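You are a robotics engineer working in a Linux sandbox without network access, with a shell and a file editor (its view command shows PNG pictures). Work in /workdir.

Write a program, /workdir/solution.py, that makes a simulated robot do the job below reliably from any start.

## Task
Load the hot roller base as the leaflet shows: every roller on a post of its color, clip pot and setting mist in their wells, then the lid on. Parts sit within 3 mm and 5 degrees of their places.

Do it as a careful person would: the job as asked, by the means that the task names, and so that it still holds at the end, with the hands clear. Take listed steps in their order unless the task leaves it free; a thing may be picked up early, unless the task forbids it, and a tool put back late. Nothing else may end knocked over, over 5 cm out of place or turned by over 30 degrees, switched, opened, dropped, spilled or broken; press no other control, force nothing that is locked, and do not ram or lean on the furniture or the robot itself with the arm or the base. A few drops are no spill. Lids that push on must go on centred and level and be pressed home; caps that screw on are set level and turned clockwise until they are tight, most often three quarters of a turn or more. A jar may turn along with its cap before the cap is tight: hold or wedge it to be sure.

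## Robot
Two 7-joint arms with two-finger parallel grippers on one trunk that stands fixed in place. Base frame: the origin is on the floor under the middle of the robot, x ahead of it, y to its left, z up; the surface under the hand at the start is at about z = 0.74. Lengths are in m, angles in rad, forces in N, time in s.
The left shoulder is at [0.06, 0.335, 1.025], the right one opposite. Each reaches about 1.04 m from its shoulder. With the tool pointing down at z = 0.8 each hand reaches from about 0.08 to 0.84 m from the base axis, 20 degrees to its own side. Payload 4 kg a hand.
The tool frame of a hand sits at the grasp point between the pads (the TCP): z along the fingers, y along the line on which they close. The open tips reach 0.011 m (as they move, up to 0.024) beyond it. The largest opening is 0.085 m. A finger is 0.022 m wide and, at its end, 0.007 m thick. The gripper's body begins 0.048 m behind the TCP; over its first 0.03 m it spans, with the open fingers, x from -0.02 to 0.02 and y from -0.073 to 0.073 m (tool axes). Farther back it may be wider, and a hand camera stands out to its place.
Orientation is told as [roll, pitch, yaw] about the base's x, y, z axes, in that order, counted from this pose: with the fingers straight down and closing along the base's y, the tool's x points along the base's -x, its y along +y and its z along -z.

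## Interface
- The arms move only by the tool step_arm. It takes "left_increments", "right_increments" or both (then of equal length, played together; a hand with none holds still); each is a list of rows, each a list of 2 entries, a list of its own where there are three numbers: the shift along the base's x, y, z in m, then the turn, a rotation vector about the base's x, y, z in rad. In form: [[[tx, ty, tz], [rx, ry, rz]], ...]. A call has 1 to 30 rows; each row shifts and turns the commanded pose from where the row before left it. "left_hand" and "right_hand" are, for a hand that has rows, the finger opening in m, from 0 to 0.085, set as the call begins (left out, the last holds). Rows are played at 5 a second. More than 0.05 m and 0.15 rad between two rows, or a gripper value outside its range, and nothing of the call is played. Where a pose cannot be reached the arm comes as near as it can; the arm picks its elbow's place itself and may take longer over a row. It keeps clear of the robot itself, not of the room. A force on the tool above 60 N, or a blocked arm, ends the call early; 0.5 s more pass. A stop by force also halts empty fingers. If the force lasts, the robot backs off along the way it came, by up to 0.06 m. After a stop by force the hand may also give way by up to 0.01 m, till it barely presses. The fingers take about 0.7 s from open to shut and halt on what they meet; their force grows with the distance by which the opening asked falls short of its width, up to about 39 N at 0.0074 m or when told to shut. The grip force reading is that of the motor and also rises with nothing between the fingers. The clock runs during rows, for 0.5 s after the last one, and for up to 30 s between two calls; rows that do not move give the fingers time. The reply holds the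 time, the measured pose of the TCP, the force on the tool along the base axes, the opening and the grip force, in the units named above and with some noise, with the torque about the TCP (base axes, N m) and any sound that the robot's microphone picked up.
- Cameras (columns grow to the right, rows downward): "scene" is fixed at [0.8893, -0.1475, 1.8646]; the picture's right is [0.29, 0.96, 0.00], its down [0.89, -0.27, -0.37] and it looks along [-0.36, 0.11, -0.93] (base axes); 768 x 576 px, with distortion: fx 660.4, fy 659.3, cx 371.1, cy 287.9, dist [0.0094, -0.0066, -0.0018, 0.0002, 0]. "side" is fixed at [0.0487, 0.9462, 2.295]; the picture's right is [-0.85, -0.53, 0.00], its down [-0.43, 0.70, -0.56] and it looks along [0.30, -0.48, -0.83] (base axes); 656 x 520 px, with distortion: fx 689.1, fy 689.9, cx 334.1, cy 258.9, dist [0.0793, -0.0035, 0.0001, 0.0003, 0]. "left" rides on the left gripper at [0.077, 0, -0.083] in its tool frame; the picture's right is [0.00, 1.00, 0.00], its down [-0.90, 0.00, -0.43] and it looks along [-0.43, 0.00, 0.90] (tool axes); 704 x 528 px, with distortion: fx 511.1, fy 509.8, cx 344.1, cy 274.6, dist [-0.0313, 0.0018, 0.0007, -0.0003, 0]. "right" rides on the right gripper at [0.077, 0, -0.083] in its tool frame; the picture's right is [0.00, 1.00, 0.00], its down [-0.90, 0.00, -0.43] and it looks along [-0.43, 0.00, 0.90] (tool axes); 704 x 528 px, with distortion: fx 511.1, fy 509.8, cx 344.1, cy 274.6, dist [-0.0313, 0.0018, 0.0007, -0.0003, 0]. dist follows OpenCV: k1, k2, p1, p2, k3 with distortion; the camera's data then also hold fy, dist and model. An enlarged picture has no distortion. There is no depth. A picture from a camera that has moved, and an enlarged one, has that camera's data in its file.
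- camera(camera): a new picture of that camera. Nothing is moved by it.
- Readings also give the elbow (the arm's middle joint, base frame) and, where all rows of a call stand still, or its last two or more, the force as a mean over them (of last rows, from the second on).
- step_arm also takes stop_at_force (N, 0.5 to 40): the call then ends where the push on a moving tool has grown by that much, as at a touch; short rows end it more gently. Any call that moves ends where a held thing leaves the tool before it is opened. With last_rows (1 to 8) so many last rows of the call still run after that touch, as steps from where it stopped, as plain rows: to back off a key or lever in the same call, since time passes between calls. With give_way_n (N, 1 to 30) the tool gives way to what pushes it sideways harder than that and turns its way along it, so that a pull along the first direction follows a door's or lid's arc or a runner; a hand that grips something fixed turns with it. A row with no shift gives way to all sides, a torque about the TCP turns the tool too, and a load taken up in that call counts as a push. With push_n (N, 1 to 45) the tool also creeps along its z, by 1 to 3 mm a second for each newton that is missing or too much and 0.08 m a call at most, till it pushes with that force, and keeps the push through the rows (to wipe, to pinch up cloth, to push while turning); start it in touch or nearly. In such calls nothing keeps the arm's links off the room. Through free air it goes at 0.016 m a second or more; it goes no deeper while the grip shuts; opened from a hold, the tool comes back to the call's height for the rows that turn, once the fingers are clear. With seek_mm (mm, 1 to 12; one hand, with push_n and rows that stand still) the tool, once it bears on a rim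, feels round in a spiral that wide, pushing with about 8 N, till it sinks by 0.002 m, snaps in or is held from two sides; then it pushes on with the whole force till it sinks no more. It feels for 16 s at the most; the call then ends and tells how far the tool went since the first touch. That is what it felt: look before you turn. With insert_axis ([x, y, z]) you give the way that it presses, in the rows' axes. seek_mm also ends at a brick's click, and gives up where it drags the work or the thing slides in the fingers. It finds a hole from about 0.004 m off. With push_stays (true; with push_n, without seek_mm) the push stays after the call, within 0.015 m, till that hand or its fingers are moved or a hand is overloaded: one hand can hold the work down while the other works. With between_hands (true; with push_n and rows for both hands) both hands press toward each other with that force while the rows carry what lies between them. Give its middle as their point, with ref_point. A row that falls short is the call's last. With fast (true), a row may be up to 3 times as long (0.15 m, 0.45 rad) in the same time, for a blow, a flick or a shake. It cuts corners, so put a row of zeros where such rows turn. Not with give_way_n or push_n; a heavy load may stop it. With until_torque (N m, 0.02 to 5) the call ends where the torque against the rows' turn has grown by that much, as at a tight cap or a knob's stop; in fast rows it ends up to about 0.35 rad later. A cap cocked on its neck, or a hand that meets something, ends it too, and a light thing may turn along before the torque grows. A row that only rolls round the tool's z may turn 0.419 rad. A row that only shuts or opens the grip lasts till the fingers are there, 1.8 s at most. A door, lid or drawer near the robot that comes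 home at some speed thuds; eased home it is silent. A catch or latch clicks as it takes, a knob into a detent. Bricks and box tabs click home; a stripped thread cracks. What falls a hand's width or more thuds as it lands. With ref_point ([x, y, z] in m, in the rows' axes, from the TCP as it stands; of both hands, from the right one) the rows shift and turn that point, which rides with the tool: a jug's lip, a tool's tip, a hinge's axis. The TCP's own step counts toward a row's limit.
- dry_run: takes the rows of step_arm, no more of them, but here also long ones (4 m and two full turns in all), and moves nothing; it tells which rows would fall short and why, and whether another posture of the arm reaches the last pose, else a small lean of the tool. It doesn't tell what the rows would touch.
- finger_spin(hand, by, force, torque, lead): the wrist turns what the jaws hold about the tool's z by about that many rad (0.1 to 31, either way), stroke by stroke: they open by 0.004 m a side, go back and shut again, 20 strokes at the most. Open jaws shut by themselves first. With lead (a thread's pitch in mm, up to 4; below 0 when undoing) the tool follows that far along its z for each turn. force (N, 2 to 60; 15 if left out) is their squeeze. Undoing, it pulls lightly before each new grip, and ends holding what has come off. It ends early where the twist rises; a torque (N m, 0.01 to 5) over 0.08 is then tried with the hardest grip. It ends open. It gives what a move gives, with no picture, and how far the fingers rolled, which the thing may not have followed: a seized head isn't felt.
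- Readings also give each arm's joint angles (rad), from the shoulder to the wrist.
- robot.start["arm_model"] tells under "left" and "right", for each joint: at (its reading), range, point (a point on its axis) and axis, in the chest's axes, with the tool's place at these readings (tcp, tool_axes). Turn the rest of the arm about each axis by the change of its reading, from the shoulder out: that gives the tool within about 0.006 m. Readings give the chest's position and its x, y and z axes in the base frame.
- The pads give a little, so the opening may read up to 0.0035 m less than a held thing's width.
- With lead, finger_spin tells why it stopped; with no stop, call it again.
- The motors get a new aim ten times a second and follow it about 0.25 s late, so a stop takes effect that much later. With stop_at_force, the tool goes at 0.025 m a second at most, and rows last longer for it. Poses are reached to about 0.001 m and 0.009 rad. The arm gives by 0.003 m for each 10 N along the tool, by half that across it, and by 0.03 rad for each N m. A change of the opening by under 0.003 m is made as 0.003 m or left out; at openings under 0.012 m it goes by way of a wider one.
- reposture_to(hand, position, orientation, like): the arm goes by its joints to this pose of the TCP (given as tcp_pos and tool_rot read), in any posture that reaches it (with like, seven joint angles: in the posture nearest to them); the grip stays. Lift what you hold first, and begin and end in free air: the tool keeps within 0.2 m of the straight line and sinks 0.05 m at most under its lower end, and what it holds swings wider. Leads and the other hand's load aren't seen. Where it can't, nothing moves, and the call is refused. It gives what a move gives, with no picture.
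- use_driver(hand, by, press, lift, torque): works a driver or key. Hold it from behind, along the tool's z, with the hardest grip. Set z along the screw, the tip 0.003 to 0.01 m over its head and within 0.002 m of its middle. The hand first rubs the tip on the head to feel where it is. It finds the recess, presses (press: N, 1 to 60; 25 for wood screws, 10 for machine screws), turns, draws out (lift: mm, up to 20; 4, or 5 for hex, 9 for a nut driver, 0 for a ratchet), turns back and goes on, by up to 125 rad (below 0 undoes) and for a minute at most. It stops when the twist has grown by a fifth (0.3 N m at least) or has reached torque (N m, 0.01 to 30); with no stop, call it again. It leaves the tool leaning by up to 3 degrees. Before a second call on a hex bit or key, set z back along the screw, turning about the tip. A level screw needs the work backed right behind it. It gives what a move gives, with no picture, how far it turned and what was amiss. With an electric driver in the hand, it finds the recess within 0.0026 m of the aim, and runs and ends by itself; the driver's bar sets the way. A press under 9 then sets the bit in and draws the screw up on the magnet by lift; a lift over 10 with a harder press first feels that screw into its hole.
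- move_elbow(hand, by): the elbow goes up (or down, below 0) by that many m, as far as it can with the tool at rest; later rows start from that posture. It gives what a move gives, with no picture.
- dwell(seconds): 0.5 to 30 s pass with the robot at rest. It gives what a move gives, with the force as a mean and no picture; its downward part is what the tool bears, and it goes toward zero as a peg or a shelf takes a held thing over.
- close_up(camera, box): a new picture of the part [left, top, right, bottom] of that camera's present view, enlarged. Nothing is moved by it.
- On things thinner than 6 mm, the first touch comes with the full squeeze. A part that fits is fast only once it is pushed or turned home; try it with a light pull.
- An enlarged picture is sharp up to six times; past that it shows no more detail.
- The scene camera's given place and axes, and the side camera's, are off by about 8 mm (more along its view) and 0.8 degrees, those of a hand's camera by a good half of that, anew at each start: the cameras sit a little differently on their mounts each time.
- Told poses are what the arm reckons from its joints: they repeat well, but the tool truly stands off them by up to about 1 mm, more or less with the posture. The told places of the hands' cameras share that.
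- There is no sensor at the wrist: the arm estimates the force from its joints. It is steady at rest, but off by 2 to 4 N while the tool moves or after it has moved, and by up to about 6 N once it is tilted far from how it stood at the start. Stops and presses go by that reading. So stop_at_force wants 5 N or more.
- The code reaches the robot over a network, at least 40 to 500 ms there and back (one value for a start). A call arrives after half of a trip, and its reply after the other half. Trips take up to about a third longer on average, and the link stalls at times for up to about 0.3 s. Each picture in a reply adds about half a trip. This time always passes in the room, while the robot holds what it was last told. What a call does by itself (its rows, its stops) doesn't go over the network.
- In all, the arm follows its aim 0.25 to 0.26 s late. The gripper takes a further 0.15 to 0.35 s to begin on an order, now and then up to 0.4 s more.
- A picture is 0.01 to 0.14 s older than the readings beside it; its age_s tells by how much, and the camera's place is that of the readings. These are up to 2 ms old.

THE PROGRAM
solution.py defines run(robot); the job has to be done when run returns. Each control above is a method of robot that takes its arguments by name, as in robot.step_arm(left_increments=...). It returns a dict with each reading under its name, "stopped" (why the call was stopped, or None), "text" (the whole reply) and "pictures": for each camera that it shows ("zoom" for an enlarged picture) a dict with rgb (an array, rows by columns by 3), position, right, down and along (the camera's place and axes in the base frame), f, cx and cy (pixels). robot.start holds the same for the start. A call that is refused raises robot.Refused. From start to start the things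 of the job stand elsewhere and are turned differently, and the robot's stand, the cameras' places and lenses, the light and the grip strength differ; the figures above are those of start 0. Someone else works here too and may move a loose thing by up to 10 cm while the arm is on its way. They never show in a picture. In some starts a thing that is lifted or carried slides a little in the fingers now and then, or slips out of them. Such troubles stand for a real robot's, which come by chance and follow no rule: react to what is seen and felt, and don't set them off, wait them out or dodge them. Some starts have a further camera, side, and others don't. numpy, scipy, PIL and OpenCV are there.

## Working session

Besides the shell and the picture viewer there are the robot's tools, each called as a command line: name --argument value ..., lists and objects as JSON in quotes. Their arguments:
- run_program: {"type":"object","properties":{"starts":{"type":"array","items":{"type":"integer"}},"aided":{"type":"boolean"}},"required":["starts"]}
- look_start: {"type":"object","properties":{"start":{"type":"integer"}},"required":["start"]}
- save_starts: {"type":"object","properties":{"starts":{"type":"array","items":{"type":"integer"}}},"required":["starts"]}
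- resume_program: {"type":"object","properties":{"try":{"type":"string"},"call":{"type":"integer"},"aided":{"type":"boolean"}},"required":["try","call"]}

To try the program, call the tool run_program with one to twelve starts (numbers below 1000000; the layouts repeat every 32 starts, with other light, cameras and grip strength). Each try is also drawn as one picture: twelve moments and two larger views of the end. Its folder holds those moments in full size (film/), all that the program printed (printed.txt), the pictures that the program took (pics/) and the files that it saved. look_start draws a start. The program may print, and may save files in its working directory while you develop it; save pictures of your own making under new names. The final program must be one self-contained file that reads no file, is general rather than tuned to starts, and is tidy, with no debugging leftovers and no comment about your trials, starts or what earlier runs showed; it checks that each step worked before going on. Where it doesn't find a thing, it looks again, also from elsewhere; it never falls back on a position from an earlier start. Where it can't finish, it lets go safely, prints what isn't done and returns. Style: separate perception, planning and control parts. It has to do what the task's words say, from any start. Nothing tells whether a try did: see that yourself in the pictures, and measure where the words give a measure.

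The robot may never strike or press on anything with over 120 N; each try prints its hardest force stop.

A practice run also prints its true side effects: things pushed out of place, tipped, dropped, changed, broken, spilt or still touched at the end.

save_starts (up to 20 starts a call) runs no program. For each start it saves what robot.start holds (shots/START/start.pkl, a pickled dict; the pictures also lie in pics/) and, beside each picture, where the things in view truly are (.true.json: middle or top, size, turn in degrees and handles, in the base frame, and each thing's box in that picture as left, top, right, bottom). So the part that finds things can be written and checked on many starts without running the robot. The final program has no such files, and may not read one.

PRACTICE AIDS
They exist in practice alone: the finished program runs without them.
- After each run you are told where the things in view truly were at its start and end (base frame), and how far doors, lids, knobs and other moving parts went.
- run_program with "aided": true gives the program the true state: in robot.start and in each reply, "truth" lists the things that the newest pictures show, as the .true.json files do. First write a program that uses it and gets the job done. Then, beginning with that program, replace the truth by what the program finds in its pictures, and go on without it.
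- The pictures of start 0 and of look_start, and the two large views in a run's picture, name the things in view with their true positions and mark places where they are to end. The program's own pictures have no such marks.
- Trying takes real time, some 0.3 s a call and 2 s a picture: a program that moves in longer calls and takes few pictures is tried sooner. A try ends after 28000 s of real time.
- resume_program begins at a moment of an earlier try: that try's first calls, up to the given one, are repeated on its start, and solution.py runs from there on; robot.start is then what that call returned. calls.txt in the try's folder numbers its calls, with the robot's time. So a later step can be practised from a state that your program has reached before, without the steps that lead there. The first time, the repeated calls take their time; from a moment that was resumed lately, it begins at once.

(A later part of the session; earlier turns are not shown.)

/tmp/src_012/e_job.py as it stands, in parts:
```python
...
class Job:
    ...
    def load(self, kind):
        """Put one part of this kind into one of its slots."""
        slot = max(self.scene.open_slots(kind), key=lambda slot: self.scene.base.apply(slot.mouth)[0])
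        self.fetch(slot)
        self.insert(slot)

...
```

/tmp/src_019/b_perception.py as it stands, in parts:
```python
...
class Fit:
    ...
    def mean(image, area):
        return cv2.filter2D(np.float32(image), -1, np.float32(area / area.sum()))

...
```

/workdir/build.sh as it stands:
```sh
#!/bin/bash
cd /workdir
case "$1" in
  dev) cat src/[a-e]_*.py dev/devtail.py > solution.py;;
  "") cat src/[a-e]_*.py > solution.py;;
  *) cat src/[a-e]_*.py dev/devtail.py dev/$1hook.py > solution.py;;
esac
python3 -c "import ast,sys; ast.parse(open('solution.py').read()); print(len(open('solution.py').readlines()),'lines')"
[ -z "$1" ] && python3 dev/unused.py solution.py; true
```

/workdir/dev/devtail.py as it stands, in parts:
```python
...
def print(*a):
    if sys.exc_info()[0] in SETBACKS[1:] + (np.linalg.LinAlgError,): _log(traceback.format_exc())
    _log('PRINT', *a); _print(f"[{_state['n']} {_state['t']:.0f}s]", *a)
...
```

View /workdir/runs/021_start20/film.png

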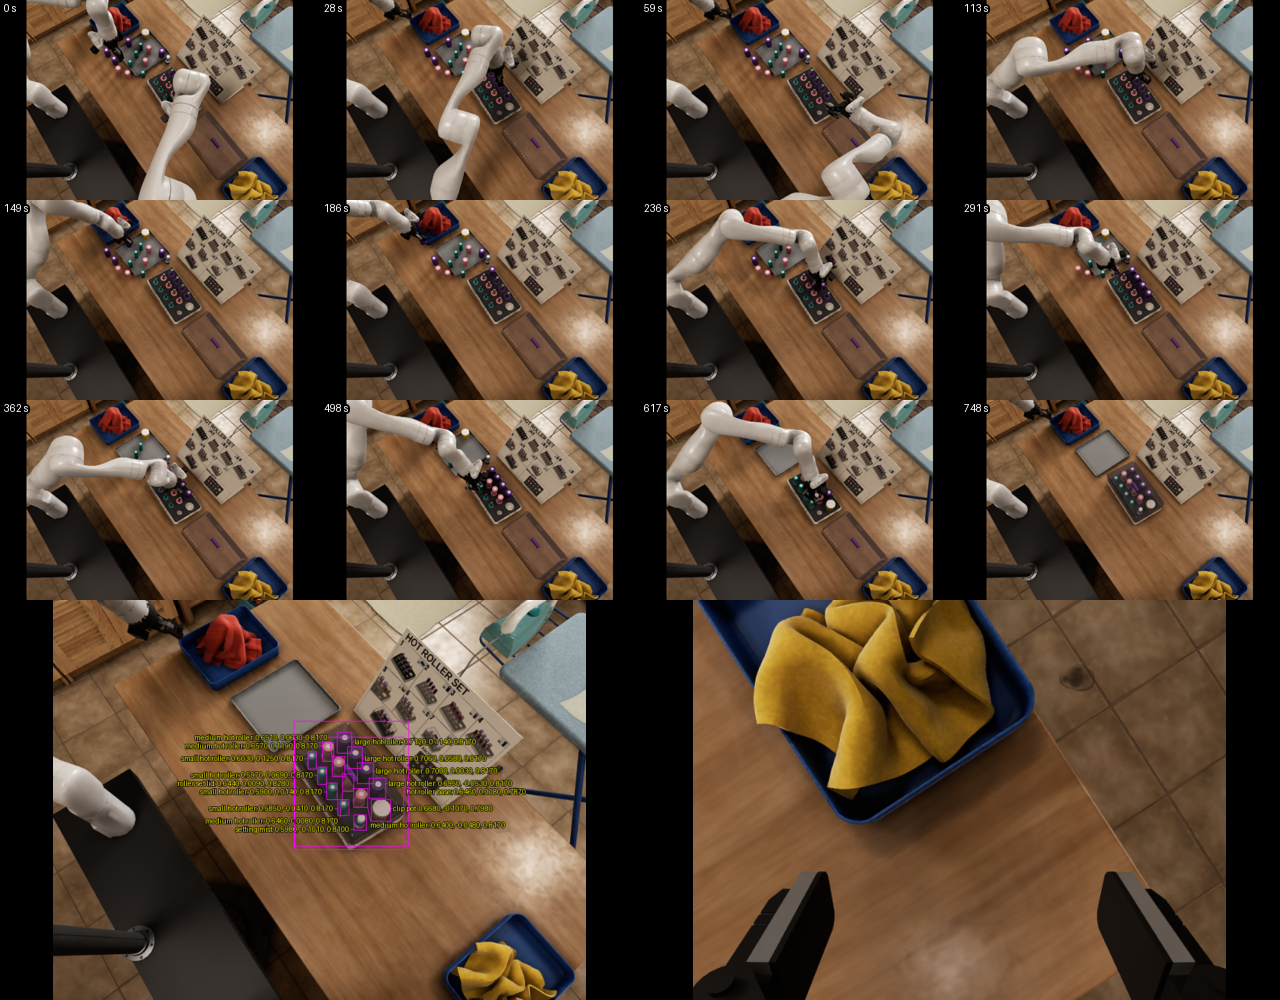

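```bash
cd /workdir && cat dev/devtail.py; cat dev/lg.sh dev/ev.sh; ls runs | tail -40; tail -40 runs/020_start142/log.txt | cut -c1-260
```

```text
# ---- development logging ----
import functools, time, traceback, sys
_LOG = []
_state = dict(n=0, t=0.0, truth={})
def _log(*a):
    _LOG.append(f"[{_state['n']:3d} {_state['t']:6.1f}] " + ' '.join(str(x) for x in a))
def _f(v, k=1000, d=1): return '(' + ' '.join(f'{x*k:.{d}f}' for x in np.ravel(v)) + ')'
class _Spy:
    def __init__(s, r):
        s.r = r; s.start = r.start; s.Refused = r.Refused; s._truth(r.start)
    def _truth(s, r):
        T = r.get('truth') or []
        _state['now'] = T
        for t in T:
            old = _state['truth'].setdefault(t['name'], [])
            key = (*t['centre'], t['tilt'])
            if not any(np.abs(np.array(key[:3]) - o[:3]).max() < 0.0025 and abs(key[3] - o[3]) < 3 for o in old):
                old.append(np.array(key))
                if _state['n']: _log('    TRUTH', t['name'], t['centre'], 'yaw', t['yaw'], 'tilt', t['tilt'])
    def __getattr__(s, name):
        def call(**k):
            try: r = getattr(s.r, name)(**k)
            except s.r.Refused as e:
                _log('REFUSED', name, str(e)[:200]); raise
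            _state['n'] += 1; _state['t'] = r.get('time_s', _state['t'])
            if name == 'step_arm':
                side = 'left' if 'left_increments' in k else 'right'
                extra = [l for l in r['text'].split('\n') if not l.startswith(('left_', 'right_', 'chest', 'time', 'truth')) and 'allow a turn' not in l and l.strip()]
                aim = _state.setdefault(side, np.array(s.start[side + '_tcp_pos'])) + np.sum([x[0] for x in k[side + '_increments']], 0)
                e = np.array(r[side + '_tcp_pos']) - aim
                _state[side] = np.array(r[side + '_tcp_pos']) if r['stopped'] or extra else aim
                _log(side[0], 'e', _f(e), len(k[side + '_increments']), 'F' if 'stop_at_force' in k else '', _f(r[side + '_tcp_pos']), 'f', _f(r[side + '_force'], 1), 'gap', r[side + '_finger_gap'], 'j', _f(r[side + '_joint angles'],1), r['stopped'] or '', ' '.join(extra)[:150])
            else:
                if name == 'reposture_to':
                    _state[k['hand']] = np.array(r[k['hand'] + '_tcp_pos'])
                    _log(name, k['hand'], _f(r[k['hand'] + '_tcp_pos']), 'j', _f(r[k['hand'] + '_joint angles'], 1), r['stopped'] or '')
                else: _log(name, *k.values()); s._truth(r)
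            return r
        return call
def _wrap(name, show, owner=None):
    f = getattr(owner, name) if owner else globals()[name]
    @functools.wraps(f)
    def g(*a, **k):
        r = f(*a, **k)
        try: _log('  ', name, show(r, *a, **k))
        except ZeroDivisionError: pass
        except Exception as e: _log('  ', name, 'logerr', repr(e))
        return r
    setattr(owner, name, g) if owner else globals().__setitem__(name, g)
def _fit(f): return 'None' if f is None else f"{_f(f.pose.p)} yaw {np.degrees(f.pose.yaw):.2f} ax {_f(f.pose.axis[:2],57.3)} hits {int(f.hits.sum())}/{int(f.seen.sum())} first {int(f.hits[0])}/{int(f.seen[0])}"
for _n in ('find_base', 'find_lid', 'track_lid'): _wrap(_n, lambda r, *a, **k: _fit(r))
_wrap('track_held', lambda r, v, k, e: f"{k.name} {_fit(r)} d {_f((r.pose.p-e.p)@v.tool.R)}")
_wrap('track_held_lid', lambda r, v, e: f"{_fit(r)} {r.hits} {r.seen} d {_f((r.pose.p-e.p)@e.R)} sp {_f(r.spread,1000,2)}")
_wrap('track_held_top', lambda r, v, k, e: f"{k.name} {_fit(r)} d {_f((r.pose.p-e.p)@v.tool.R)}")
_wrap('base_has_moved', lambda r, v, s: f"{r} {_fit(track_base(v, s, s.base, 0.002))}")
_wrap('has_slid', lambda r, *a: r)
_wrap('slot_is_filled', lambda r, v, b, s: f"{SLOTS.index(s)} {r}" if r is not (s in _state['job'].scene.filled) or sys._getframe(2).f_code.co_name=='insert' else 1/0)
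_init = Job.__init__
def _new_init(s, r): _state['job'] = s; _init(s, r)
Job.__init__ = _new_init
_wrap('white_balance', lambda r, p: _f(r,1,3))
_wrap('solve_mount', lambda r, v, b: f"n {len(v)} {_f(r[0])} base {_f(r[1].p)} {np.degrees(r[1].yaw):.2f} err {r[2]:.2f}")
_wrap('note_things', lambda r, s, v: f"shown {len(r)} known " + ''.join(str(len(s.loose(k))) for k in KINDS))
_wrap('lid_is_home', lambda r, b, l: f"{r} {_f(((b @ LID_ON_BASE).inverse() @ l).p)} yaw {np.degrees(wrap(l.yaw-b.yaw,0,np.pi)):.2f} lean {np.degrees(l.lean):.2f}")
_wrap('locate_lid', lambda r, *a: 'None' if r is None else _fit(r) + f' centre {_f(r.pose.apply(-UP*0.054))} tilt {np.degrees(r.pose.lean):.0f}')
_wrap('follow_base', lambda r, j, v: f"{r} {_f(j.scene.base.p)} {np.degrees(j.scene.base.yaw):.2f}", Job)
_wrap('choose', lambda r, j, s, *a: f"slot {SLOTS.index(s)} {r[0].side} {r[1].kind.name} {_f(r[1].pose.p)} angles {_f(tool_angles(r[2].tool.R),57.3,0)} clear {r[2].clearance*1000:.1f}", Job)
_wrap('find_patches', lambda r, v, s, k: f"{k.colour} {' '.join(_f(p,1000,0) for p in r)}" if r else 1/0)
_wrap('locate_part', lambda r, v, s, k, p: f"{k.name} near {_f(p,1000,0)} -> " + ('None' if r is None else f"mid {_f(r.middle)} ax {_f(r.pose.axis,1,2)}"))
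_wrap('shares', lambda r, *a: _f(r,1,2), Silhouettes)
_wrap('dot_contrast', lambda r, *a: f'{r:.2f}')
_wrap('follow_fallen', lambda r, *a: 'None' if r is None else _f(r))
_wrap('find_on_deck', lambda r, *a: ' '.join(t.kind.name + _f(t.pose.p) for t in r) if r else 1/0)
_wrap('choose_spots', lambda r, re, s, k, b: f'{len(r)} of {len(b)}')
_wrap('plan_rescue', lambda r, re, s, t, *a: 'None' if r is None else f"{_f(r.tool.p)} angles {_f(re.angles(r.tool),57.3,0)} w {r.width*1000:.0f} clear {r.clearance*1000:.1f} stand {57.3*standing_tilt(r.tool.inverse()@t.pose):.0f}")
_wrap('plan_set_down', lambda r, re, s, l, *a: 'None' if r is None else f"{_f(r.tool.p)} angles {_f(re.angles(r.tool),57.3,0)} clear {r.clearance*1000:.1f} ax {_f((r.tool@l.hold).axis,1,2)}")
_locate = locate_part
def locate_part(views, scene, kind, place):
    import json
    pose = lambda p: None if p is None else [p.p.tolist(), p.R.tolist()]
    with open('locate.txt', 'a') as f:
        f.write(json.dumps(dict(n=_state['n'], kind=kind.name, place=place.tolist(), base=pose(scene.base), lid=pose(scene.lid), back=float(scene.back),
                                filled=[SLOTS.index(s) for s in scene.filled], things=[(t.kind.name, pose(t.pose)) for t in scene.things],
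                                eyes=[v.pose.p.tolist() for v in views])) + '\n')
    return _locate(views, scene, kind, place)
_print = print
def print(*a):
    if sys.exc_info()[0] in SETBACKS[1:] + (np.linalg.LinAlgError,): _log(traceback.format_exc())
    _log('PRINT', *a); _print(f"[{_state['n']} {_state['t']:.0f}s]", *a)
_run = run
def run(robot):
    t0 = time.process_time()
    try: _run(_Spy(robot))
    except Exception:
        _log(traceback.format_exc()); _print(traceback.format_exc()[-700:])
    _print(f"calls {_state['n']} sim {_state['t']:.0f} cpu {time.process_time()-t0:.0f}")
    open('log.txt', 'w').write('\n'.join(_LOG) + '\n')
_put_lid_on = Job.put_lid_on
def _saving_put_lid_on(job):
    if 'saved' not in _state:
        _state['saved'] = True
        import json
        pose = lambda p: None if p is None else [p.p.tolist(), p.R.tolist()]
        json.dump(dict(n=_state['n'], arm=job.arm.side, mounts=[a.mount.tolist() for a in job.arms], gains=[a.gains.tolist() for a in job.arms],
                       base=pose(job.scene.base), lid=pose(job.scene.lid), back=float(job.scene.back)), open('state.json', 'w'))
    _put_lid_on(job)
Job.put_lid_on = _saving_put_lid_on
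#!/bin/bash
# lg.sh run from to [width]
awk -v a=$2 -v b=$3 '{n=substr($0,2,index($0,"]")-2); split(n,x," "); if (x[1]+0>=a && x[1]+0<=b) print}' /workdir/runs/$1/log.txt | sed -E 's/ e \([^)]*\)//; s/ j \([^)]*\)//; s/ +/ /g; s/stopped in row ([0-9]+) \((left|right) hand\): the force.*/STOP\1/' | cut -c1-${4:-150}
#!/bin/bash
# ev.sh run from to : recovery events only
dev/lg.sh $1 $2 $3 ${4:-135} | grep -E "PRINT|DROP|TRUTH|locate_part|shares|dot_con|plan_rescue|plan_set_down|choose_spots|follow_fallen|on_deck|REFUSED|Error|short|find_patches" | sed -E 's/^\[ ?([0-9]+) [0-9.]+\]/\1/; s/ hot roller| roller//; s/TRUTH/T/'
013_start43
014_start0
015_start32
015_start35
015_start41
015_start43
016_start32
017_start66
017_start68
017_start69
017_start71
017_start72
017_start74
017_start76
017_start77
017_start78
017_start79
018_start101
018_start102
018_start103
018_start105
018_start106
018_start107
018_start111
018_start96
018_start97
018_start99
020_start111
020_start130
020_start131
020_start140
020_start142
020_start143
020_start161
020_start99
021_start16
021_start17
021_start18
021_start19
021_start20
[370  651.3] r e (0.7 -0.5 -0.1) 5  (715.0 -362.2 851.7) f (1.6 -0.6 2.0) gap 0.0141 j (-0.3 0.8 -0.3 1.3 0.1 0.7 0.6)  
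[371  653.6] r e (0.7 -0.9 0.3) 7  (715.0 -362.6 983.9) f (-0.4 1.3 -2.5) gap 0.0141 j (-0.3 0.7 -0.4 1.1 0.1 1.0 0.6)  
[372  657.0] r e (-0.4 -0.4 0.3) 11  (600.1 -0.4 984.0) f (0.0 0.8 -2.3) gap 0.0141 j (0.5 0.6 -0.2 1.3 0.2 0.9 -0.3)  
[373  657.0] camera right
[373  657.0]     TRUTH roller set lid [0.606, 0.002, 0.926] yaw -157.0 tilt 0
[373  657.0]    follow_base True (604.8 0.5 786.4) 23.48
[374  657.0] camera right
[374  657.0]    track_held_lid (605.2 0.8 980.3) yaw 24.11 ax (0.1 -0.4) hits 161/167 first 43/43 [43 52 66] [43. 53. 71.] d (0.5 -0.5 1.4) sp (0.08 0.05 0.06 0.60 1.01 0.60)
[374  657.0]    follow_base True (604.7 0.5 786.4) 23.48
[375  661.5] r e (1.2 -0.5 -0.1) 11 F (601.2 -0.7 930.7) f (-0.4 1.7 -0.7) gap 0.0141 j (0.5 0.6 -0.2 1.4 0.3 0.8 -0.4)  
[376  662.8] r e (0.4 -0.4 0.2) 2  (598.9 -0.5 931.4) f (0.2 1.5 -1.5) gap 0.0141 j (0.5 0.6 -0.2 1.4 0.3 0.8 -0.4)  
[377  664.2] r e (1.1 0.1 0.5) 2  (600.3 -0.1 931.4) f (0.1 1.7 -2.5) gap 0.0141 j (0.5 0.6 -0.2 1.4 0.3 0.8 -0.4)  
[378  665.6] r e (0.8 0.3 -0.2) 2  (599.4 -0.4 930.5) f (0.2 2.2 -2.6) gap 0.0141 j (0.5 0.6 -0.2 1.4 0.3 0.8 -0.4)  
[379  665.6] camera right
[379  665.6]     TRUTH roller set lid [0.605, 0.002, 0.873] yaw -157.0 tilt 1
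[379  665.6]    track_held_lid (604.4 0.4 927.1) yaw 23.73 ax (-0.3 -0.1) hits 167/167 first 43/43 [43 53 71] [43. 53. 71.] d (-0.2 -0.0 0.0) sp (0.05 0.04 0.05 0.61 0.97 0.58)
[379  665.6]    follow_base True (604.8 0.4 786.4) 23.52
[380  668.1] r e (1.0 0.2 0.2) 5 F (600.0 -0.5 906.1) f (-0.8 0.8 -1.5) gap 0.0141 j (0.5 0.7 -0.2 1.4 0.3 0.7 -0.4)  
[381  669.5] r e (0.7 -0.2 0.8) 2  (599.6 -0.8 906.4) f (-0.5 1.0 -2.7) gap 0.0141 j (0.5 0.7 -0.2 1.4 0.3 0.7 -0.4)  
[382  671.2] r e (0.8 -0.3 0.5) 2  (599.9 -0.5 905.5) f (-0.5 0.9 -3.0) gap 0.0141 j (0.5 0.7 -0.2 1.4 0.3 0.7 -0.4)  
[383  672.6] r e (1.1 -0.1 0.6) 2  (600.1 -0.3 905.8) f (-0.7 1.5 -3.1) gap 0.0141 j (0.5 0.7 -0.2 1.4 0.3 0.7 -0.4)  
[384  674.5] r e (1.6 0.1 4.6) 5 F (600.4 -0.2 885.8) f (-1.0 -0.9 6.1) gap 0.0141 j (0.5 0.7 -0.2 1.5 0.3 0.7 -0.4)  
[385  675.8] r e (1.1 -0.0 2.0) 2  (599.9 -0.3 885.8) f (1.4 0.6 2.9) gap 0.0141 j (0.5 0.7 -0.2 1.5 0.3 0.7 -0.4)  
[386  678.4] r e (0.2 -0.3 2.1) 4  (599.0 -0.6 885.9) f (0.6 0.8 1.4) gap 0.0215 j (0.5 0.7 -0.2 1.5 0.3 0.7 -0.4)  
[387  680.1] r e (0.1 -0.1 1.3) 4  (598.9 -0.4 945.1) f (-1.7 1.4 -1.7) gap 0.0215 j (0.5 0.6 -0.2 1.4 0.3 0.8 -0.4)  
[388  681.7] r e (0.8 -0.0 0.8) 3  (599.6 -0.3 999.6) f (-0.8 0.9 -0.3) gap 0.0215 j (0.5 0.6 -0.2 1.3 0.2 1.0 -0.3)  
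[389  687.8] reposture_to right (468.2 74.2 1031.2) j (1.3 0.7 0.0 1.3 1.0 1.4 -2.0) 
[390  689.7] r e (-0.1 0.0 0.3) 2  (468.7 74.7 1031.1) f (-1.5 1.1 -2.0) gap 0.0847 j (1.3 0.7 0.0 1.3 1.0 1.4 -2.0)  
[391  689.7] camera right
[391  689.7]     TRUTH roller set lid [0.604, 0.002, 0.828] yaw -157.0 tilt 0
[392  697.3] reposture_to right (577.8 -16.3 1084.6) j (0.5 0.4 -0.0 1.3 0.0 1.0 0.0) 
[393  698.6] r e (-0.1 0.1 -0.2) 2  (577.7 -16.0 1084.6) f (0.4 1.8 -1.3) gap 0.0847 j (0.5 0.4 -0.0 1.3 0.0 1.0 0.0)  
[394  698.6] camera right
[395  706.2] reposture_to right (608.6 -154.8 1031.0) j (-0.2 0.7 -0.1 1.3 -0.9 1.4 2.0) 
[396  707.5] r e (0.9 0.0 0.0) 2  (609.8 -154.4 1031.1) f (2.3 3.1 0.9) gap 0.0847 j (-0.2 0.7 -0.1 1.3 -0.9 1.4 2.0)  
[397  707.5] camera right
[397  707.5]    track_lid (603.7 1.1 882.8) yaw 23.30 ax (-0.2 0.2) hits 655/1141 first 328/336
[397  707.5]    lid_is_home True (-0.7 1.1 0.4) yaw -0.21 lean 0.31
[398  715.1] reposture_to right (459.8 -599.9 1000.9) j (-0.5 0.2 0.1 1.9 -0.0 0.6 0.1) 
[398  715.1] PRINT The base is loaded and the lid is on.
```

```bash
cd /workdir && cat > dev/lidstat.py <<'EOF'
import re,sys,glob,numpy as np
for d in sorted(sum([glob.glob(f'runs/{p}_start*') for p in sys.argv[1:]],[])):
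    try: L=open(d+'/log.txt').read().split('\n')
    except: continue
    lid=[l for l in L if 'TRUTH roller set lid' in l]
    home=[l for l in L if 'lid_is_home' in l]
    fb=[l for l in L if 'follow_base True' in l]
    sm=[l for l in L if 'solve_mount' in l]
    if not lid: continue
    print(d[5:], re.sub(r'.*lid ','',lid[-1]), '| est', re.sub(r'.*lid_is_home ','',home[-1]), '| base', re.sub(r'.*True ','',fb[-1]))
EOF
python3 dev/lidstat.py 017 018 020; ls shots | head -50; ls shots/* | head -20
```

```text
017_start66 [0.499, -0.041, 0.828] yaw -14.0 tilt 0 | est True (-1.2 -1.1 0.9) yaw -0.03 lean 0.27 | base (498.2 -42.9 786.4) 166.48
017_start68 [0.565, -0.127, 0.828] yaw -143.0 tilt 0 | est True (-0.9 0.4 1.9) yaw 0.29 lean 0.20 | base (564.7 -127.8 785.8) -143.21
017_start69 [0.567, 0.002, 0.828] yaw -174.0 tilt 0 | est True (-0.6 0.3 0.4) yaw -0.28 lean 0.11 | base (566.2 1.9 786.7) -173.95
017_start71 [0.531, -0.024, 0.828] yaw 6.0 tilt 0 | est True (-0.4 0.1 1.6) yaw 0.18 lean 0.24 | base (531.9 -24.1 786.3) -174.74
017_start72 [0.607, 0.179, 0.828] yaw 174.0 tilt 0 | est True (-0.2 -0.2 2.5) yaw -0.03 lean 0.63 | base (605.8 177.7 785.5) 174.16
017_start74 [0.525, 0.015, 0.828] yaw -19.0 tilt 0 | est True (-0.3 -0.1 1.6) yaw 0.07 lean 0.12 | base (524.4 14.9 786.7) 160.99
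017_start76 [0.566, 0.026, 0.828] yaw 178.0 tilt 0 | est True (-1.1 -0.9 0.1) yaw -0.26 lean 0.23 | base (566.1 23.9 786.4) 178.79
017_start77 [0.599, -0.142, 0.828] yaw 8.0 tilt 0 | est True (-0.5 -1.2 1.3) yaw -0.06 lean 0.01 | base (598.9 -142.5 786.2) -172.29
017_start78 [0.606, 0.003, 0.828] yaw -157.0 tilt 0 | est True (-0.3 1.1 1.1) yaw -0.15 lean 0.35 | base (606.6 1.8 786.2) 23.05
017_start79 [0.557, -0.142, 0.828] yaw -174.0 tilt 0 | est True (0.4 0.1 1.4) yaw 0.11 lean 0.41 | base (557.1 -141.3 785.9) 6.25
018_start101 [0.567, 0.003, 0.828] yaw -174.0 tilt 0 | est True (-0.5 -0.3 1.1) yaw -0.08 lean 0.28 | base (566.1 3.4 786.5) -173.76
018_start102 [0.689, -0.058, 0.828] yaw 76.0 tilt 0 | est True (-0.2 -0.2 0.2) yaw -0.05 lean 0.66 | base (689.4 -57.7 786.5) 76.11
018_start103 [0.532, -0.025, 0.828] yaw 5.0 tilt 0 | est True (-0.2 0.1 0.8) yaw -0.13 lean 0.33 | base (531.2 -24.9 786.9) -174.30
018_start105 [0.63, 0.024, 0.828] yaw -92.0 tilt 0 | est True (-0.6 0.6 0.2) yaw -0.26 lean 0.32 | base (630.5 25.4 786.1) -91.39
018_start106 [0.526, 0.015, 0.828] yaw -18.0 tilt 0 | est True (-0.8 -0.3 2.0) yaw 0.26 lean 0.20 | base (524.8 14.7 786.4) 160.92
018_start107 [0.52, 0.098, 0.828] yaw 46.0 tilt 0 | est True (-0.9 0.8 0.8) yaw -0.25 lean 0.34 | base (519.6 97.7 786.3) -133.52
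018_start96 [0.517, -0.038, 0.828] yaw -33.0 tilt 0 | est True (-0.0 -0.8 1.4) yaw -0.06 lean 0.20 | base (517.1 -39.2 786.2) -32.08
018_start97 [0.552, 0.052, 0.828] yaw -21.0 tilt 0 | est True (0.1 -0.8 0.5) yaw -0.04 lean 0.29 | base (552.0 51.3 786.2) 158.96
018_start99 [0.586, 0.12, 0.828] yaw 90.0 tilt 0 | est True (-0.5 0.8 0.6) yaw 0.21 lean 0.21 | base (584.2 119.8 786.1) -90.07
020_start111 [0.558, -0.142, 0.828] yaw -174.0 tilt 0 | est True (0.9 -0.4 1.1) yaw -0.14 lean 0.53 | base (557.8 -142.3 786.1) 5.45
020_start130 [0.499, -0.042, 0.828] yaw -14.0 tilt 0 | est True (-0.5 -0.3 1.1) yaw 0.21 lean 0.40 | base (498.7 -42.5 785.9) 166.41
020_start131 [0.585, 0.119, 0.828] yaw 90.0 tilt 0 | est True (-0.4 1.9 1.8) yaw -0.02 lean 0.52 | base (584.1 119.8 786.1) -90.25
020_start140 [0.565, 0.026, 0.828] yaw 179.0 tilt 0 | est True (-0.2 -0.2 1.4) yaw -0.05 lean 0.21 | base (562.9 24.9 785.9) 178.58
020_start142 [0.604, 0.002, 0.828] yaw -157.0 tilt 0 | est True (-0.7 1.1 0.4) yaw -0.21 lean 0.31 | base (604.8 0.4 786.4) 23.52
020_start143 [0.557, -0.141, 0.828] yaw -175.0 tilt 0 | est True (0.4 -0.9 0.3) yaw -0.61 lean 0.15 | base (556.9 -142.0 786.5) 6.46
020_start161 [0.552, 0.052, 0.828] yaw -21.0 tilt 0 | est True (-0.5 -0.7 0.8) yaw -0.22 lean 0.72 | base (550.7 52.4 786.5) 159.17
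020_start99 [0.585, 0.119, 0.828] yaw 90.0 tilt 0 | est True (0.2 -0.5 0.4) yaw 0.20 lean 0.18 | base (584.6 120.0 786.7) -90.08
0
1
10
11
12
128
129
13
130
131
132
133
134
135
136
137
138
139
14
140
141
142
143
15
160
161
162
163
2
3
4
5
6
7
8
9
shots/0:
pics
start.pkl

shots/1:
pics
start.pkl

shots/10:
pics
start.pkl

shots/11:
pics
start.pkl

shots/12:
pics
start.pkl
```

```bash
cd /workdir && python3 - <<'EOF'
import json,glob,re,numpy as np
base={}
for s in range(16):
    for f in glob.glob(f'shots/{s}/pics/*.true.json'):
        T=json.load(open(f))
        T=T if isinstance(T,list) else T.get('things',T)
        for t in T:
            if t['name']=='hot roller base': base[s]=t
print(base[0])
R=[]
for d in sorted(sum([glob.glob(f'runs/{p}_start*') for p in ('017','018','020')],[])):
    s=int(d.split('start')[1]); L=open(d+'/log.txt').read().split('\n')
    lid=[l for l in L if 'TRUTH roller set lid' in l][-1]
    p=np.array(eval(re.search(r'\[0[^\]]*\]',lid[12:]).group(0)))
    b=base[s%32]; k=[k for k in b if k in('centre','middle')][0]
    e=(p-np.array(b[k]))[:2]*1000
    home=[l for l in L if 'lid_is_home' in l][-1]
    est=np.array([float(x) for x in re.search(r'\((.*)\)',home).group(1).split()])
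    a=np.radians(float([l for l in L if 'follow_base True' in l][-1].split()[-1]))
    w=np.array([[np.cos(a),-np.sin(a)],[np.sin(a),np.cos(a)]])@est[:2]
    print(s, e.round(0), 'est world', w.round(1)); R.append([*e,*w])
R=np.array(R); print(R.mean(0), R.std(0), np.corrcoef(R.T).round(2))
EOF
```

```text
{'name': 'hot roller base', 'centre': [0.518, -0.038, 0.787], 'size': [0.316, 0.186, 0.094], 'yaw': -32.0, 'tilt': 0, 'foot_top_z': [0.74, 0.834], 'box': [-31, 33, 255, 414]}
66 [1. 1.] est world [1.4 0.8]
68 [1. 0.] est world [1.  0.2]
69 [0. 0.] est world [ 0.6 -0.2]
71 [0. 0.] est world [ 0.4 -0.1]
72 [0. 0.] est world [0.2 0.2]
74 [0. 0.] est world [ 0.3 -0. ]
76 [1. 1.] est world [1.1 0.9]
77 [0. 1.] est world [0.3 1.3]
78 [0. 1.] est world [-0.7  0.9]
79 [ 0. -1.] est world [0.4 0.1]
101 [0. 1.] est world [0.5 0.4]
102 [ 0. -1.] est world [ 0.1 -0.2]
103 [ 1. -1.] est world [ 0.2 -0.1]
105 [0. 0.] est world [0.6 0.6]
106 [1. 0.] est world [0.9 0. ]
107 [1. 0.] est world [1.2 0.1]Traceback (most recent call last):
  File "<stdin>", line 13, in <module>
IndexError: list index out of range
```

```bash
cd /workdir && ./build.sh dev && cat dev/lidhook.py
```

```text
2483 lines

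ST={'n': 721, 'arm': 'left', 'mounts': [[-0.0015222021067646456, 0.0019229577995017561, 0.00345139451947305, -0.0065266641261982035, 0.0012902986979552128, -0.0016472296192829809], [0.0022298899444171123, -0.002167486847046892, 0.008621495270514949, 0.0019051806810242353, 0.0054702507518617815, 0.00046018157842727373]], 'gains': [[0.9147970080375671, 1.0235408544540405, 1.0754300355911255], [0.9363982677459717, 1.021241545677185, 1.0494521856307983]], 'base': [[0.5166876627252732, -0.03814063437798836, 0.7860841199695657], [[0.8443851333285123, 0.5357366392303126, 1.4188664373880099e-08], [-0.5357366392303132, 0.8443851333285121, 1.3054285207382101e-08], [-4.987038374535384e-09, -1.8624231722173157e-08, 0.9999999999999998]]], 'lid': [[0.6089854706166301, -0.38162105181665995, 0.8475955030002895], [[-0.0713273295966538, -0.9974529623258482, -2.50653356138853e-09], [0.9974529623258485, -0.0713273295966538, -1.078927577726283e-09], [8.97395163059899e-10, -2.57710634892355e-09, 1.0]]], 'back': 0.739784539223941}
def _run(robot):
    job = Job(robot); sc = job.scene
    for a, m, g in zip(job.arms, ST['mounts'], ST['gains']): a.mount, a.gains = np.array(m), np.float32(g)
    job.arm = job.arms[ST['arm'] == 'right']; sc.base = Pose(*ST['base']); sc.lid = Pose(*ST['lid']); sc.back = ST['back']; sc.filled = set(SLOTS)
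    rng = np.random.default_rng(1); home = sc.lid; seat = Job.seat_lid; left = [0.3,0.5,0.7,0.85,0.95]
    def drop(job):
        if left:
            u = left.pop(0); arm = job.arm; hold = job.load.hold
            place = plan_lid_place(arm.reach, sc, hold.inverse()); yaw0 = wrap(home.yaw, place.yaw, np.pi)
            lid = Pose.level(home.p + u * (place.p - home.p) + rng.normal(size=3) * 0.005, yaw0 + u * (place.yaw - yaw0)).at_height(sc.table + TALLEST + HEADROOM + LID_HEIGHT)
            job.go(lid @ hold.inverse()); arm.release(arm.gripped + 0.006); _log('DROP lid', u, _f(lid.p))
            raise Setback('DROPPED')
        seat(job)
    Job.seat_lid = drop
    global TRIES; TRIES = 20
    try: job.persist('lid', job.put_lid_on)
    except Stuck as e: print(e)
    job.free_hand(); job.park(); print(job.left_to_do())
```

run_program --starts '[16,18,20]' --aided true

```text
start 16: the program ran to its end; ended at 638 s after 406 calls; force stops 0; side effects: none; picture: runs/022_start16/film.png
truly, at the start (base frame, m): hot roller base middle [0.61, -0.005, 0.787], turned -161.0 degrees; large hot roller middle [0.687, 0.336, 0.775], turned -90.0 degrees; large hot roller middle [0.57, 0.475, 0.771], turned -131.0 degrees; large hot roller middle [0.613, 0.221, 0.771], turned 174.0 degrees; large hot roller middle [0.553, 0.331, 0.771], turned 26.0 degrees; medium hot roller middle [0.73, 0.432, 0.775], turned -19.0 degrees; medium hot roller middle [0.533, 0.254, 0.771], turned -29.0 degrees; medium hot roller middle [0.687, 0.269, 0.775], turned 115.0 degrees; medium hot roller middle [0.639, 0.399, 0.775], turned 79.0 degrees; small hot roller middle [0.627, 0.336, 0.775], turned -90.0 degrees; small hot roller middle [0.801, 0.258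, 0.775], turned -59.0 degrees; small hot roller middle [0.556, 0.402, 0.771], turned -90.0 degrees; small hot roller middle [0.779, 0.33, 0.775], turned 20.0 degrees; clip pot middle [0.817, 0.439, 0.768], turned 51.0 degrees; setting mist middle [0.837, 0.357, 0.78], turned -164.0 degrees; roller set lid middle [0.66, -0.404, 0.794], turned 174.0 degrees
truly, at the end (base frame, m): hot roller base middle [0.61, -0.005, 0.787], turned -161.0 degrees; large hot roller middle [0.734, -0.021, 0.817], turned -118.0 degrees; large hot roller middle [0.628, -0.057, 0.817], turned -166.0 degrees; large hot roller middle [0.682, -0.039, 0.817], turned 169.0 degrees; large hot roller middle [0.575, -0.075, 0.817], turned 14.0 degrees; medium hot roller middle [0.664, 0.013, 0.817], turned -56.0 degrees; medium hot roller middle [0.558, -0.023, 0.817], turned -50.0 degrees; medium hot roller middle [0.717, 0.031, 0.817], turned 86.0 degrees; medium hot roller middle [0.611, -0.005, 0.817], turned 56.0 degrees; small hot roller middle [0.699, 0.084, 0.817], turned -117.0 degrees; small hot roller middle [0.593, 0.048, 0.817], turned -82.0 degrees; small hot roller middle [0.646, 0.065, 0.817], turned -127.0 degrees; small hot roller middle [0.539, 0.029, 0.817], turned -13.0 degrees; clip pot middle [0.514, -0.074, 0.798], turned 32.0 degrees; setting mist middle [0.492, -0.007, 0.81], turned 161.0 degrees; roller set lid middle [0.61, -0.004, 0.828], turned -161.0 degrees
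[406 638s] The base is loaded and the lid is on.
calls 406 sim 638 cpu 30

start 18: the program ran to its end; ended at 604 s after 399 calls; force stops 0; side effects: none; picture: runs/022_start18/film.png
truly, at the start (base frame, m): hot roller base middle [0.599, -0.063, 0.787], turned 84.0 degrees; large hot roller middle [0.508, 0.254, 0.771], turned 69.0 degrees; large hot roller middle [0.577, 0.394, 0.775], turned -90.0 degrees; large hot roller middle [0.679, 0.443, 0.775], turned 83.0 degrees; large hot roller middle [0.501, 0.323, 0.771], turned 50.0 degrees; medium hot roller middle [0.792, 0.211, 0.771], turned 106.0 degrees; medium hot roller middle [0.633, 0.333, 0.775], turned -134.0 degrees; medium hot roller middle [0.603, 0.467, 0.775], turned -8.0 degrees; medium hot roller middle [0.502, 0.395, 0.771], turned 47.0 degrees; small hot roller middle [0.636, 0.389, 0.775], turned -55.0 degrees; small hot roller middle [0.751, 0.47, 0.775], turned -38.0 degrees; small hot roller middle [0.481, 0.461, 0.771], turned 89.0 degrees; small hot roller middle [0.608, 0.215, 0.771], turned 142.0 degrees; clip pot middle [0.763, 0.415, 0.768], turned -90.0 degrees; setting mist middle [0.748, 0.35, 0.78], turned 93.0 degrees; roller set lid middle [0.668, -0.407, 0.794], turned 177.0 degrees
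truly, at the end (base frame, m): hot roller base middle [0.599, -0.063, 0.787], turned 84.0 degrees; large hot roller middle [0.544, -0.057, 0.817], turned 0.0 degrees; large hot roller middle [0.538, -0.112, 0.817], turned -170.0 degrees; large hot roller middle [0.55, -0.001, 0.817], turned 40.0 degrees; large hot roller middle [0.533, -0.169, 0.817], turned -5.0 degrees; medium hot roller middle [0.587, -0.174, 0.817], turned 112.0 degrees; medium hot roller middle [0.599, -0.063, 0.817], turned -136.0 degrees; medium hot roller middle [0.604, -0.007, 0.817], turned -33.0 degrees; medium hot roller middle [0.594, -0.119, 0.817], turned 73.0 degrees; small hot roller middle [0.659, -0.013, 0.817], turned -91.0 degrees; small hot roller middle [0.642, -0.181, 0.817], turned -105.0 degrees; small hot roller middle [0.648, -0.124, 0.817], turned 70.0 degrees; small hot roller middle [0.654, -0.069, 0.817], turned 151.0 degrees; clip pot middle [0.578, 0.054, 0.798], turned 164.0 degrees; setting mist middle [0.647, 0.046, 0.81], turned 32.0 degrees; roller set lid middle [0.599, -0.061, 0.828], turned -96.0 degrees
[399 604s] The base is loaded and the lid is on.
calls 399 sim 604 cpu 28

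start 20: the program ran to its end; ended at 834 s after 480 calls; force stops 0; side effects: none; picture: runs/022_start20/film.png
truly, at the start (base frame, m): hot roller base middle [0.646, 0.008, 0.787], turned -96.0 degrees; large hot roller middle [0.492, 0.402, 0.771], turned 38.0 degrees; large hot roller middle [0.636, 0.462, 0.775], turned -38.0 degrees; large hot roller middle [0.758, 0.271, 0.775], turned -174.0 degrees; large hot roller middle [0.486, 0.481, 0.771], turned -70.0 degrees; medium hot roller middle [0.708, 0.339, 0.775], turned 175.0 degrees; medium hot roller middle [0.503, 0.273, 0.771], turned 173.0 degrees; medium hot roller middle [0.475, 0.331, 0.771], turned -69.0 degrees; medium hot roller middle [0.637, 0.278, 0.775], turned -90.0 degrees; small hot roller middle [0.556, 0.324, 0.775], turned 50.0 degrees; small hot roller middle [0.68, 0.388, 0.775], turned -38.0 degrees; small hot roller middle [0.623, 0.357, 0.775], turned -150.0 degrees; small hot roller middle [0.577, 0.22, 0.771], turned 56.0 degrees; clip pot middle [0.763, 0.454, 0.768], turned -97.0 degrees; setting mist middle [0.76, 0.21, 0.776], turned -162.0 degrees; roller set lid middle [0.626, -0.342, 0.794], turned 88.0 degrees
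truly, at the end (base frame, m): hot roller base middle [0.646, 0.008, 0.787], turned -96.0 degrees; large hot roller middle [0.7, 0.002, 0.817], turned -44.0 degrees; large hot roller middle [0.712, 0.113, 0.817], turned -69.0 degrees; large hot roller middle [0.695, -0.052, 0.817], turned 159.0 degrees; large hot roller middle [0.707, 0.058, 0.817], turned -136.0 degrees; medium hot roller middle [0.651, 0.064, 0.817], turned -134.0 degrees; medium hot roller middle [0.646, 0.008, 0.817], turned -168.0 degrees; medium hot roller middle [0.639, -0.048, 0.817], turned -86.0 degrees; medium hot roller middle [0.658, 0.12, 0.817], turned -104.0 degrees; small hot roller middle [0.585, -0.042, 0.817], turned -7.0 degrees; small hot roller middle [0.603, 0.125, 0.817], turned -66.0 degrees; small hot roller middle [0.591, 0.014, 0.817], turned 147.0 degrees; small hot roller middle [0.597, 0.069, 0.817], turned 62.0 degrees; clip pot middle [0.669, -0.107, 0.798], turned 178.0 degrees; setting mist middle [0.598, -0.1, 0.81], turned 119.0 degrees; roller set lid middle [0.646, 0.009, 0.828], turned 84.0 degrees
[358 587s] the clip pot: it will not stay put over its place; trying again
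[480 834s] The base is loaded and the lid is on.
calls 480 sim 834 cpu 35
```

```bash
cd /workdir && for s in 16 18 20; do echo == $s; n=$(grep -n "track_held_lid" runs/022_start$s/log.txt | head -1 | cut -d: -f1); tail -n +$((n-4)) runs/022_start$s/log.txt | sed -E 's/ j \([^)]*\)//; s/ +/ /g' | cut -c1-170 | grep -v "camera\|reposture"; done
```

```text
== 16
[381 585.4] TRUTH roller set lid [0.61, -0.005, 0.924] yaw -162.0 tilt 0
[381 585.4] follow_base True (609.8 -5.0 786.0) -160.54
[382 585.4] track_held_lid (609.5 -6.0 978.7) yaw -161.00 ax (0.1 -0.1) hits 164/170 first 43/45 [43 50 71] [45. 53. 72.] d (0.0 0.9 1.0) sp (0.05 0.03 0.05 0.52 1.00 0.5
[382 585.4] follow_base True (609.8 -5.1 786.0) -160.53
[383 589.2] r e (0.5 -1.2 -0.4) 11 F (605.0 -5.2 931.5) f (3.2 -0.8 -0.4) gap 0.014 
[384 590.4] r e (0.5 -0.9 0.4) 2 (604.6 -5.1 932.5) f (1.6 -1.3 -2.1) gap 0.014 
[385 591.5] r e (-0.3 -1.2 0.3) 2 (603.8 -5.7 931.6) f (1.6 1.0 -1.5) gap 0.014 
[386 592.7] r e (-0.2 -0.9 0.2) 2 (604.8 -5.1 931.7) f (2.0 -0.9 -2.3) gap 0.014 
[387 592.7] TRUTH roller set lid [0.61, -0.003, 0.872] yaw -161.0 tilt 0
[387 592.7] track_held_lid (609.7 -4.3 926.8) yaw -160.50 ax (-0.2 0.1) hits 159/169 first 42/44 [42 53 64] [44. 53. 72.] d (0.0 -0.0 0.0) sp (0.05 0.03 0.05 0.51 0.91 0.
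[387 592.7] follow_base True (609.9 -5.2 786.0) -160.52
[388 594.9] r e (-0.2 -1.6 0.2) 5 F (605.0 -6.7 906.9) f (1.3 -1.8 -2.4) gap 0.014 
[389 596.1] r e (-0.4 -1.4 0.7) 2 (604.8 -5.8 907.5) f (1.1 -0.3 -4.5) gap 0.014 
[390 597.2] r e (-0.6 -1.2 0.3) 2 (604.8 -5.8 906.5) f (0.8 0.7 -0.9) gap 0.014 
[391 598.3] r e (-0.2 -1.3 0.5) 2 (605.4 -6.1 907.2) f (0.4 -0.2 -2.9) gap 0.014 
[392 600.1] r e (0.4 -0.6 5.1) 5 F (605.6 -5.4 887.5) f (3.4 -2.4 5.6) gap 0.014 
[393 601.2] r e (-0.2 -1.1 2.8) 2 (605.0 -5.9 887.7) f (4.8 -1.4 3.8) gap 0.014 
[394 603.6] r e (-0.4 -1.3 2.9) 4 (604.8 -6.1 887.8) f (3.4 -1.4 1.3) gap 0.0216 
[395 605.1] r e (-0.8 -2.0 1.3) 4 (604.4 -6.8 946.2) f (3.6 -1.4 -1.5) gap 0.0216 
[396 606.5] r e (-0.2 -1.9 0.8) 3 (605.0 -6.7 999.6) f (1.7 -0.8 -1.0) gap 0.0216 
[398 613.8] r e (0.2 -0.1 0.2) 2 (474.6 70.2 1031.0) f (2.0 -0.3 0.3) gap 0.0853 
[399 613.8] TRUTH roller set lid [0.61, -0.004, 0.828] yaw -161.0 tilt 0
[401 622.1] r e (-0.3 -0.0 -0.3) 2 (582.5 -20.9 1124.5) f (0.1 -0.8 -0.3) gap 0.0853 
[404 630.4] r e (-0.4 -0.2 -0.2) 2 (611.6 -160.3 1030.5) f (1.0 -2.8 0.9) gap 0.0853 
[405 630.4] track_lid (610.0 -4.3 883.3) yaw -160.39 ax (-0.3 0.2) hits 682/1150 first 336/336
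[405 630.4] lid_is_home True (-0.4 -0.9 1.3) yaw 0.13 lean 0.40
[406 637.5] PRINT The base is loaded and the lid is on.
== 18
[374 558.6] TRUTH roller set lid [0.599, -0.063, 0.924] yaw -96.0 tilt 0
[374 558.6] follow_base True (599.3 -63.0 786.1) 83.39
[375 558.6] track_held_lid (599.5 -66.3 979.2) yaw -95.97 ax (0.2 0.1) hits 126/131 first 24/26 [24 30 72] [26. 33. 72.] d (2.1 0.4 1.1) sp (0.03 0.06 0.05 1.12 0.41 0.57
[375 558.6] follow_base True (599.4 -63.0 786.1) 83.38
[376 562.0] r e (0.5 -1.2 0.3) 11 F (598.3 -66.0 931.5) f (-0.2 -0.4 -3.1) gap 0.014 
[377 563.1] r e (0.9 -0.7 0.7) 2 (598.5 -64.7 931.5) f (-0.3 -1.3 -3.4) gap 0.014 
[378 564.1] r e (0.9 -0.9 1.2) 2 (598.2 -65.4 931.6) f (-0.6 -1.5 -3.7) gap 0.014 
[379 565.1] r e (0.2 -0.5 0.9) 2 (597.4 -64.8 930.9) f (0.5 -0.6 -3.0) gap 0.014 
[380 565.1] TRUTH roller set lid [0.598, -0.059, 0.872] yaw -96.0 tilt 0
[380 565.1] track_held_lid (598.1 -62.4 926.4) yaw -96.88 ax (0.0 0.4) hits 127/130 first 24/24 [24 30 73] [24. 33. 73.] d (0.1 -0.0 -0.0) sp (0.03 0.06 0.05 1.09 0.41 0.
[380 565.1] follow_base True (599.0 -62.9 786.1) 83.36
[381 567.1] r e (0.1 -0.1 0.8) 5 F (598.3 -65.0 906.4) f (-0.2 0.0 -2.2) gap 0.014 
[382 568.2] r e (-0.2 -1.1 0.9) 2 (598.0 -66.3 906.6) f (-1.1 -0.3 -1.9) gap 0.014 
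[383 569.2] r e (-0.1 -0.6 -0.1) 2 (598.4 -64.9 905.6) f (-0.3 -0.1 -2.4) gap 0.014 
[384 570.3] r e (0.9 -0.5 0.2) 2 (599.3 -65.2 906.8) f (-1.1 -0.6 -2.6) gap 0.014 
[385 571.9] r e (0.6 -1.5 4.6) 5 F (598.1 -66.4 886.9) f (-2.1 -2.5 4.7) gap 0.014 
[386 572.9] r e (0.6 -1.5 2.4) 2 (598.1 -66.4 886.9) f (-2.3 -3.0 2.3) gap 0.014 
[387 575.0] r e (0.4 -1.4 2.4) 4 (597.9 -66.3 886.9) f (0.5 0.5 -1.1) gap 0.0216 
[388 576.4] r e (0.0 -0.9 0.2) 4 (597.5 -65.8 944.7) f (-1.3 0.0 -0.5) gap 0.0216 
[389 577.7] r e (0.3 -0.9 0.7) 3 (597.8 -65.8 1000.9) f (-0.6 -0.9 0.4) gap 0.0216 
[391 586.7] r e (-0.0 0.0 -0.4) 2 (646.7 -157.2 1062.2) f (-0.8 -0.3 -0.7) gap 0.0851 
[392 586.7] TRUTH roller set lid [0.599, -0.061, 0.828] yaw -96.0 tilt 0
[394 593.0] r e (0.5 -0.3 -0.5) 2 (509.5 -109.1 1064.0) f (-0.6 -1.6 -0.7) gap 0.0851 
[397 599.3] r e (0.1 -0.8 1.3) 2 (551.5 30.5 1063.9) f (-0.3 -0.9 -0.4) gap 0.0851 
[398 599.3] track_lid (598.7 -60.8 883.4) yaw -96.68 ax (-0.1 -0.1) hits 727/1076 first 336/336
[398 599.3] lid_is_home True (2.1 0.6 1.3) yaw -0.04 lean 0.15
[399 604.3] PRINT The base is loaded and the lid is on.
== 20
[455 777.2] TRUTH roller set lid [0.647, 0.009, 0.925] yaw 84.0 tilt 0
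[455 777.2] follow_base True (646.1 7.8 786.7) -95.90
[456 777.2] track_held_lid (646.7 7.9 980.0) yaw 84.16 ax (-0.2 -0.0) hits 143/160 first 36/36 [36 36 71] [36. 53. 71.] d (-0.1 0.0 0.9) sp (0.03 0.07 0.07 1.43 0.44 0.72
[456 777.2] follow_base True (646.1 7.9 786.7) -95.90
[457 781.4] r e (-0.9 0.7 0.3) 11 F (644.9 3.4 932.1) f (-1.0 0.9 0.4) gap 0.014 
[458 782.6] r e (-0.8 1.2 0.5) 2 (645.5 4.5 932.2) f (-0.9 1.1 1.5) gap 0.014 
[459 783.8] r e (-0.8 0.2 0.8) 2 (645.4 3.0 932.3) f (-0.5 2.1 1.0) gap 0.014 
[460 785.1] r e (-1.2 0.6 1.2) 2 (645.0 4.4 932.4) f (-0.4 0.5 -1.1) gap 0.014 
[461 785.1] TRUTH roller set lid [0.646, 0.009, 0.873] yaw 84.0 tilt 0
[461 785.1] track_held_lid (645.8 8.7 927.4) yaw 83.73 ax (-0.4 0.1) hits 150/161 first 35/37 [35 44 71] [37. 53. 71.] d (-0.1 0.0 0.0) sp (0.03 0.07 0.06 1.10 0.45 0.60)
[461 785.1] follow_base True (646.2 7.9 786.7) -95.94
[462 787.5] r e (-0.8 0.7 0.5) 5 F (645.8 3.7 907.0) f (-0.6 0.3 1.6) gap 0.014 
[463 788.8] r e (-0.9 0.8 1.4) 2 (645.3 3.7 908.6) f (-0.6 1.0 0.2) gap 0.014 
[464 790.0] r e (-0.4 1.0 1.5) 2 (645.9 3.8 907.7) f (-1.3 0.1 -0.1) gap 0.014 
[465 791.2] r e (-0.7 0.4 0.7) 2 (645.1 3.0 906.9) f (-1.2 0.4 -0.2) gap 0.014 
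[466 793.1] r e (-0.4 0.9 4.6) 5 F (645.6 4.1 887.6) f (-1.6 1.2 6.9) gap 0.014 
[467 794.3] r e (-0.4 0.8 1.7) 2 (645.6 4.0 887.6) f (-2.1 0.5 3.9) gap 0.014 
[468 796.4] r e (-0.4 0.8 1.7) 4 (645.6 4.0 887.6) f (-2.0 0.6 3.5) gap 0.0216 
[469 798.0] r e (-1.0 0.1 1.5) 4 (645.0 3.3 947.4) f (-0.7 1.5 2.3) gap 0.0216 
[470 799.4] r e (-0.8 0.6 1.6) 3 (645.2 3.8 1001.3) f (-0.6 0.9 1.7) gap 0.0216 
[472 810.4] r e (0.4 0.3 -0.0) 2 (493.8 95.7 1066.1) f (-0.5 0.5 -1.5) gap 0.0852 
[473 810.4] TRUTH roller set lid [0.646, 0.009, 0.828] yaw 84.0 tilt 0
[475 818.7] r e (0.3 -0.2 0.1) 2 (619.0 -8.2 1085.3) f (-0.3 0.2 1.7) gap 0.0852 
[478 827.1] r e (0.4 -0.2 -0.1) 2 (647.4 -147.6 1032.0) f (-1.8 3.1 6.0) gap 0.0852 
[479 827.1] track_lid (646.6 8.8 882.7) yaw 83.80 ax (0.1 0.1) hits 693/1172 first 336/336
[479 827.1] lid_is_home True (-0.9 0.4 -0.0) yaw -0.26 lean 0.09
[480 834.3] PRINT The base is loaded and the lid is on.
```

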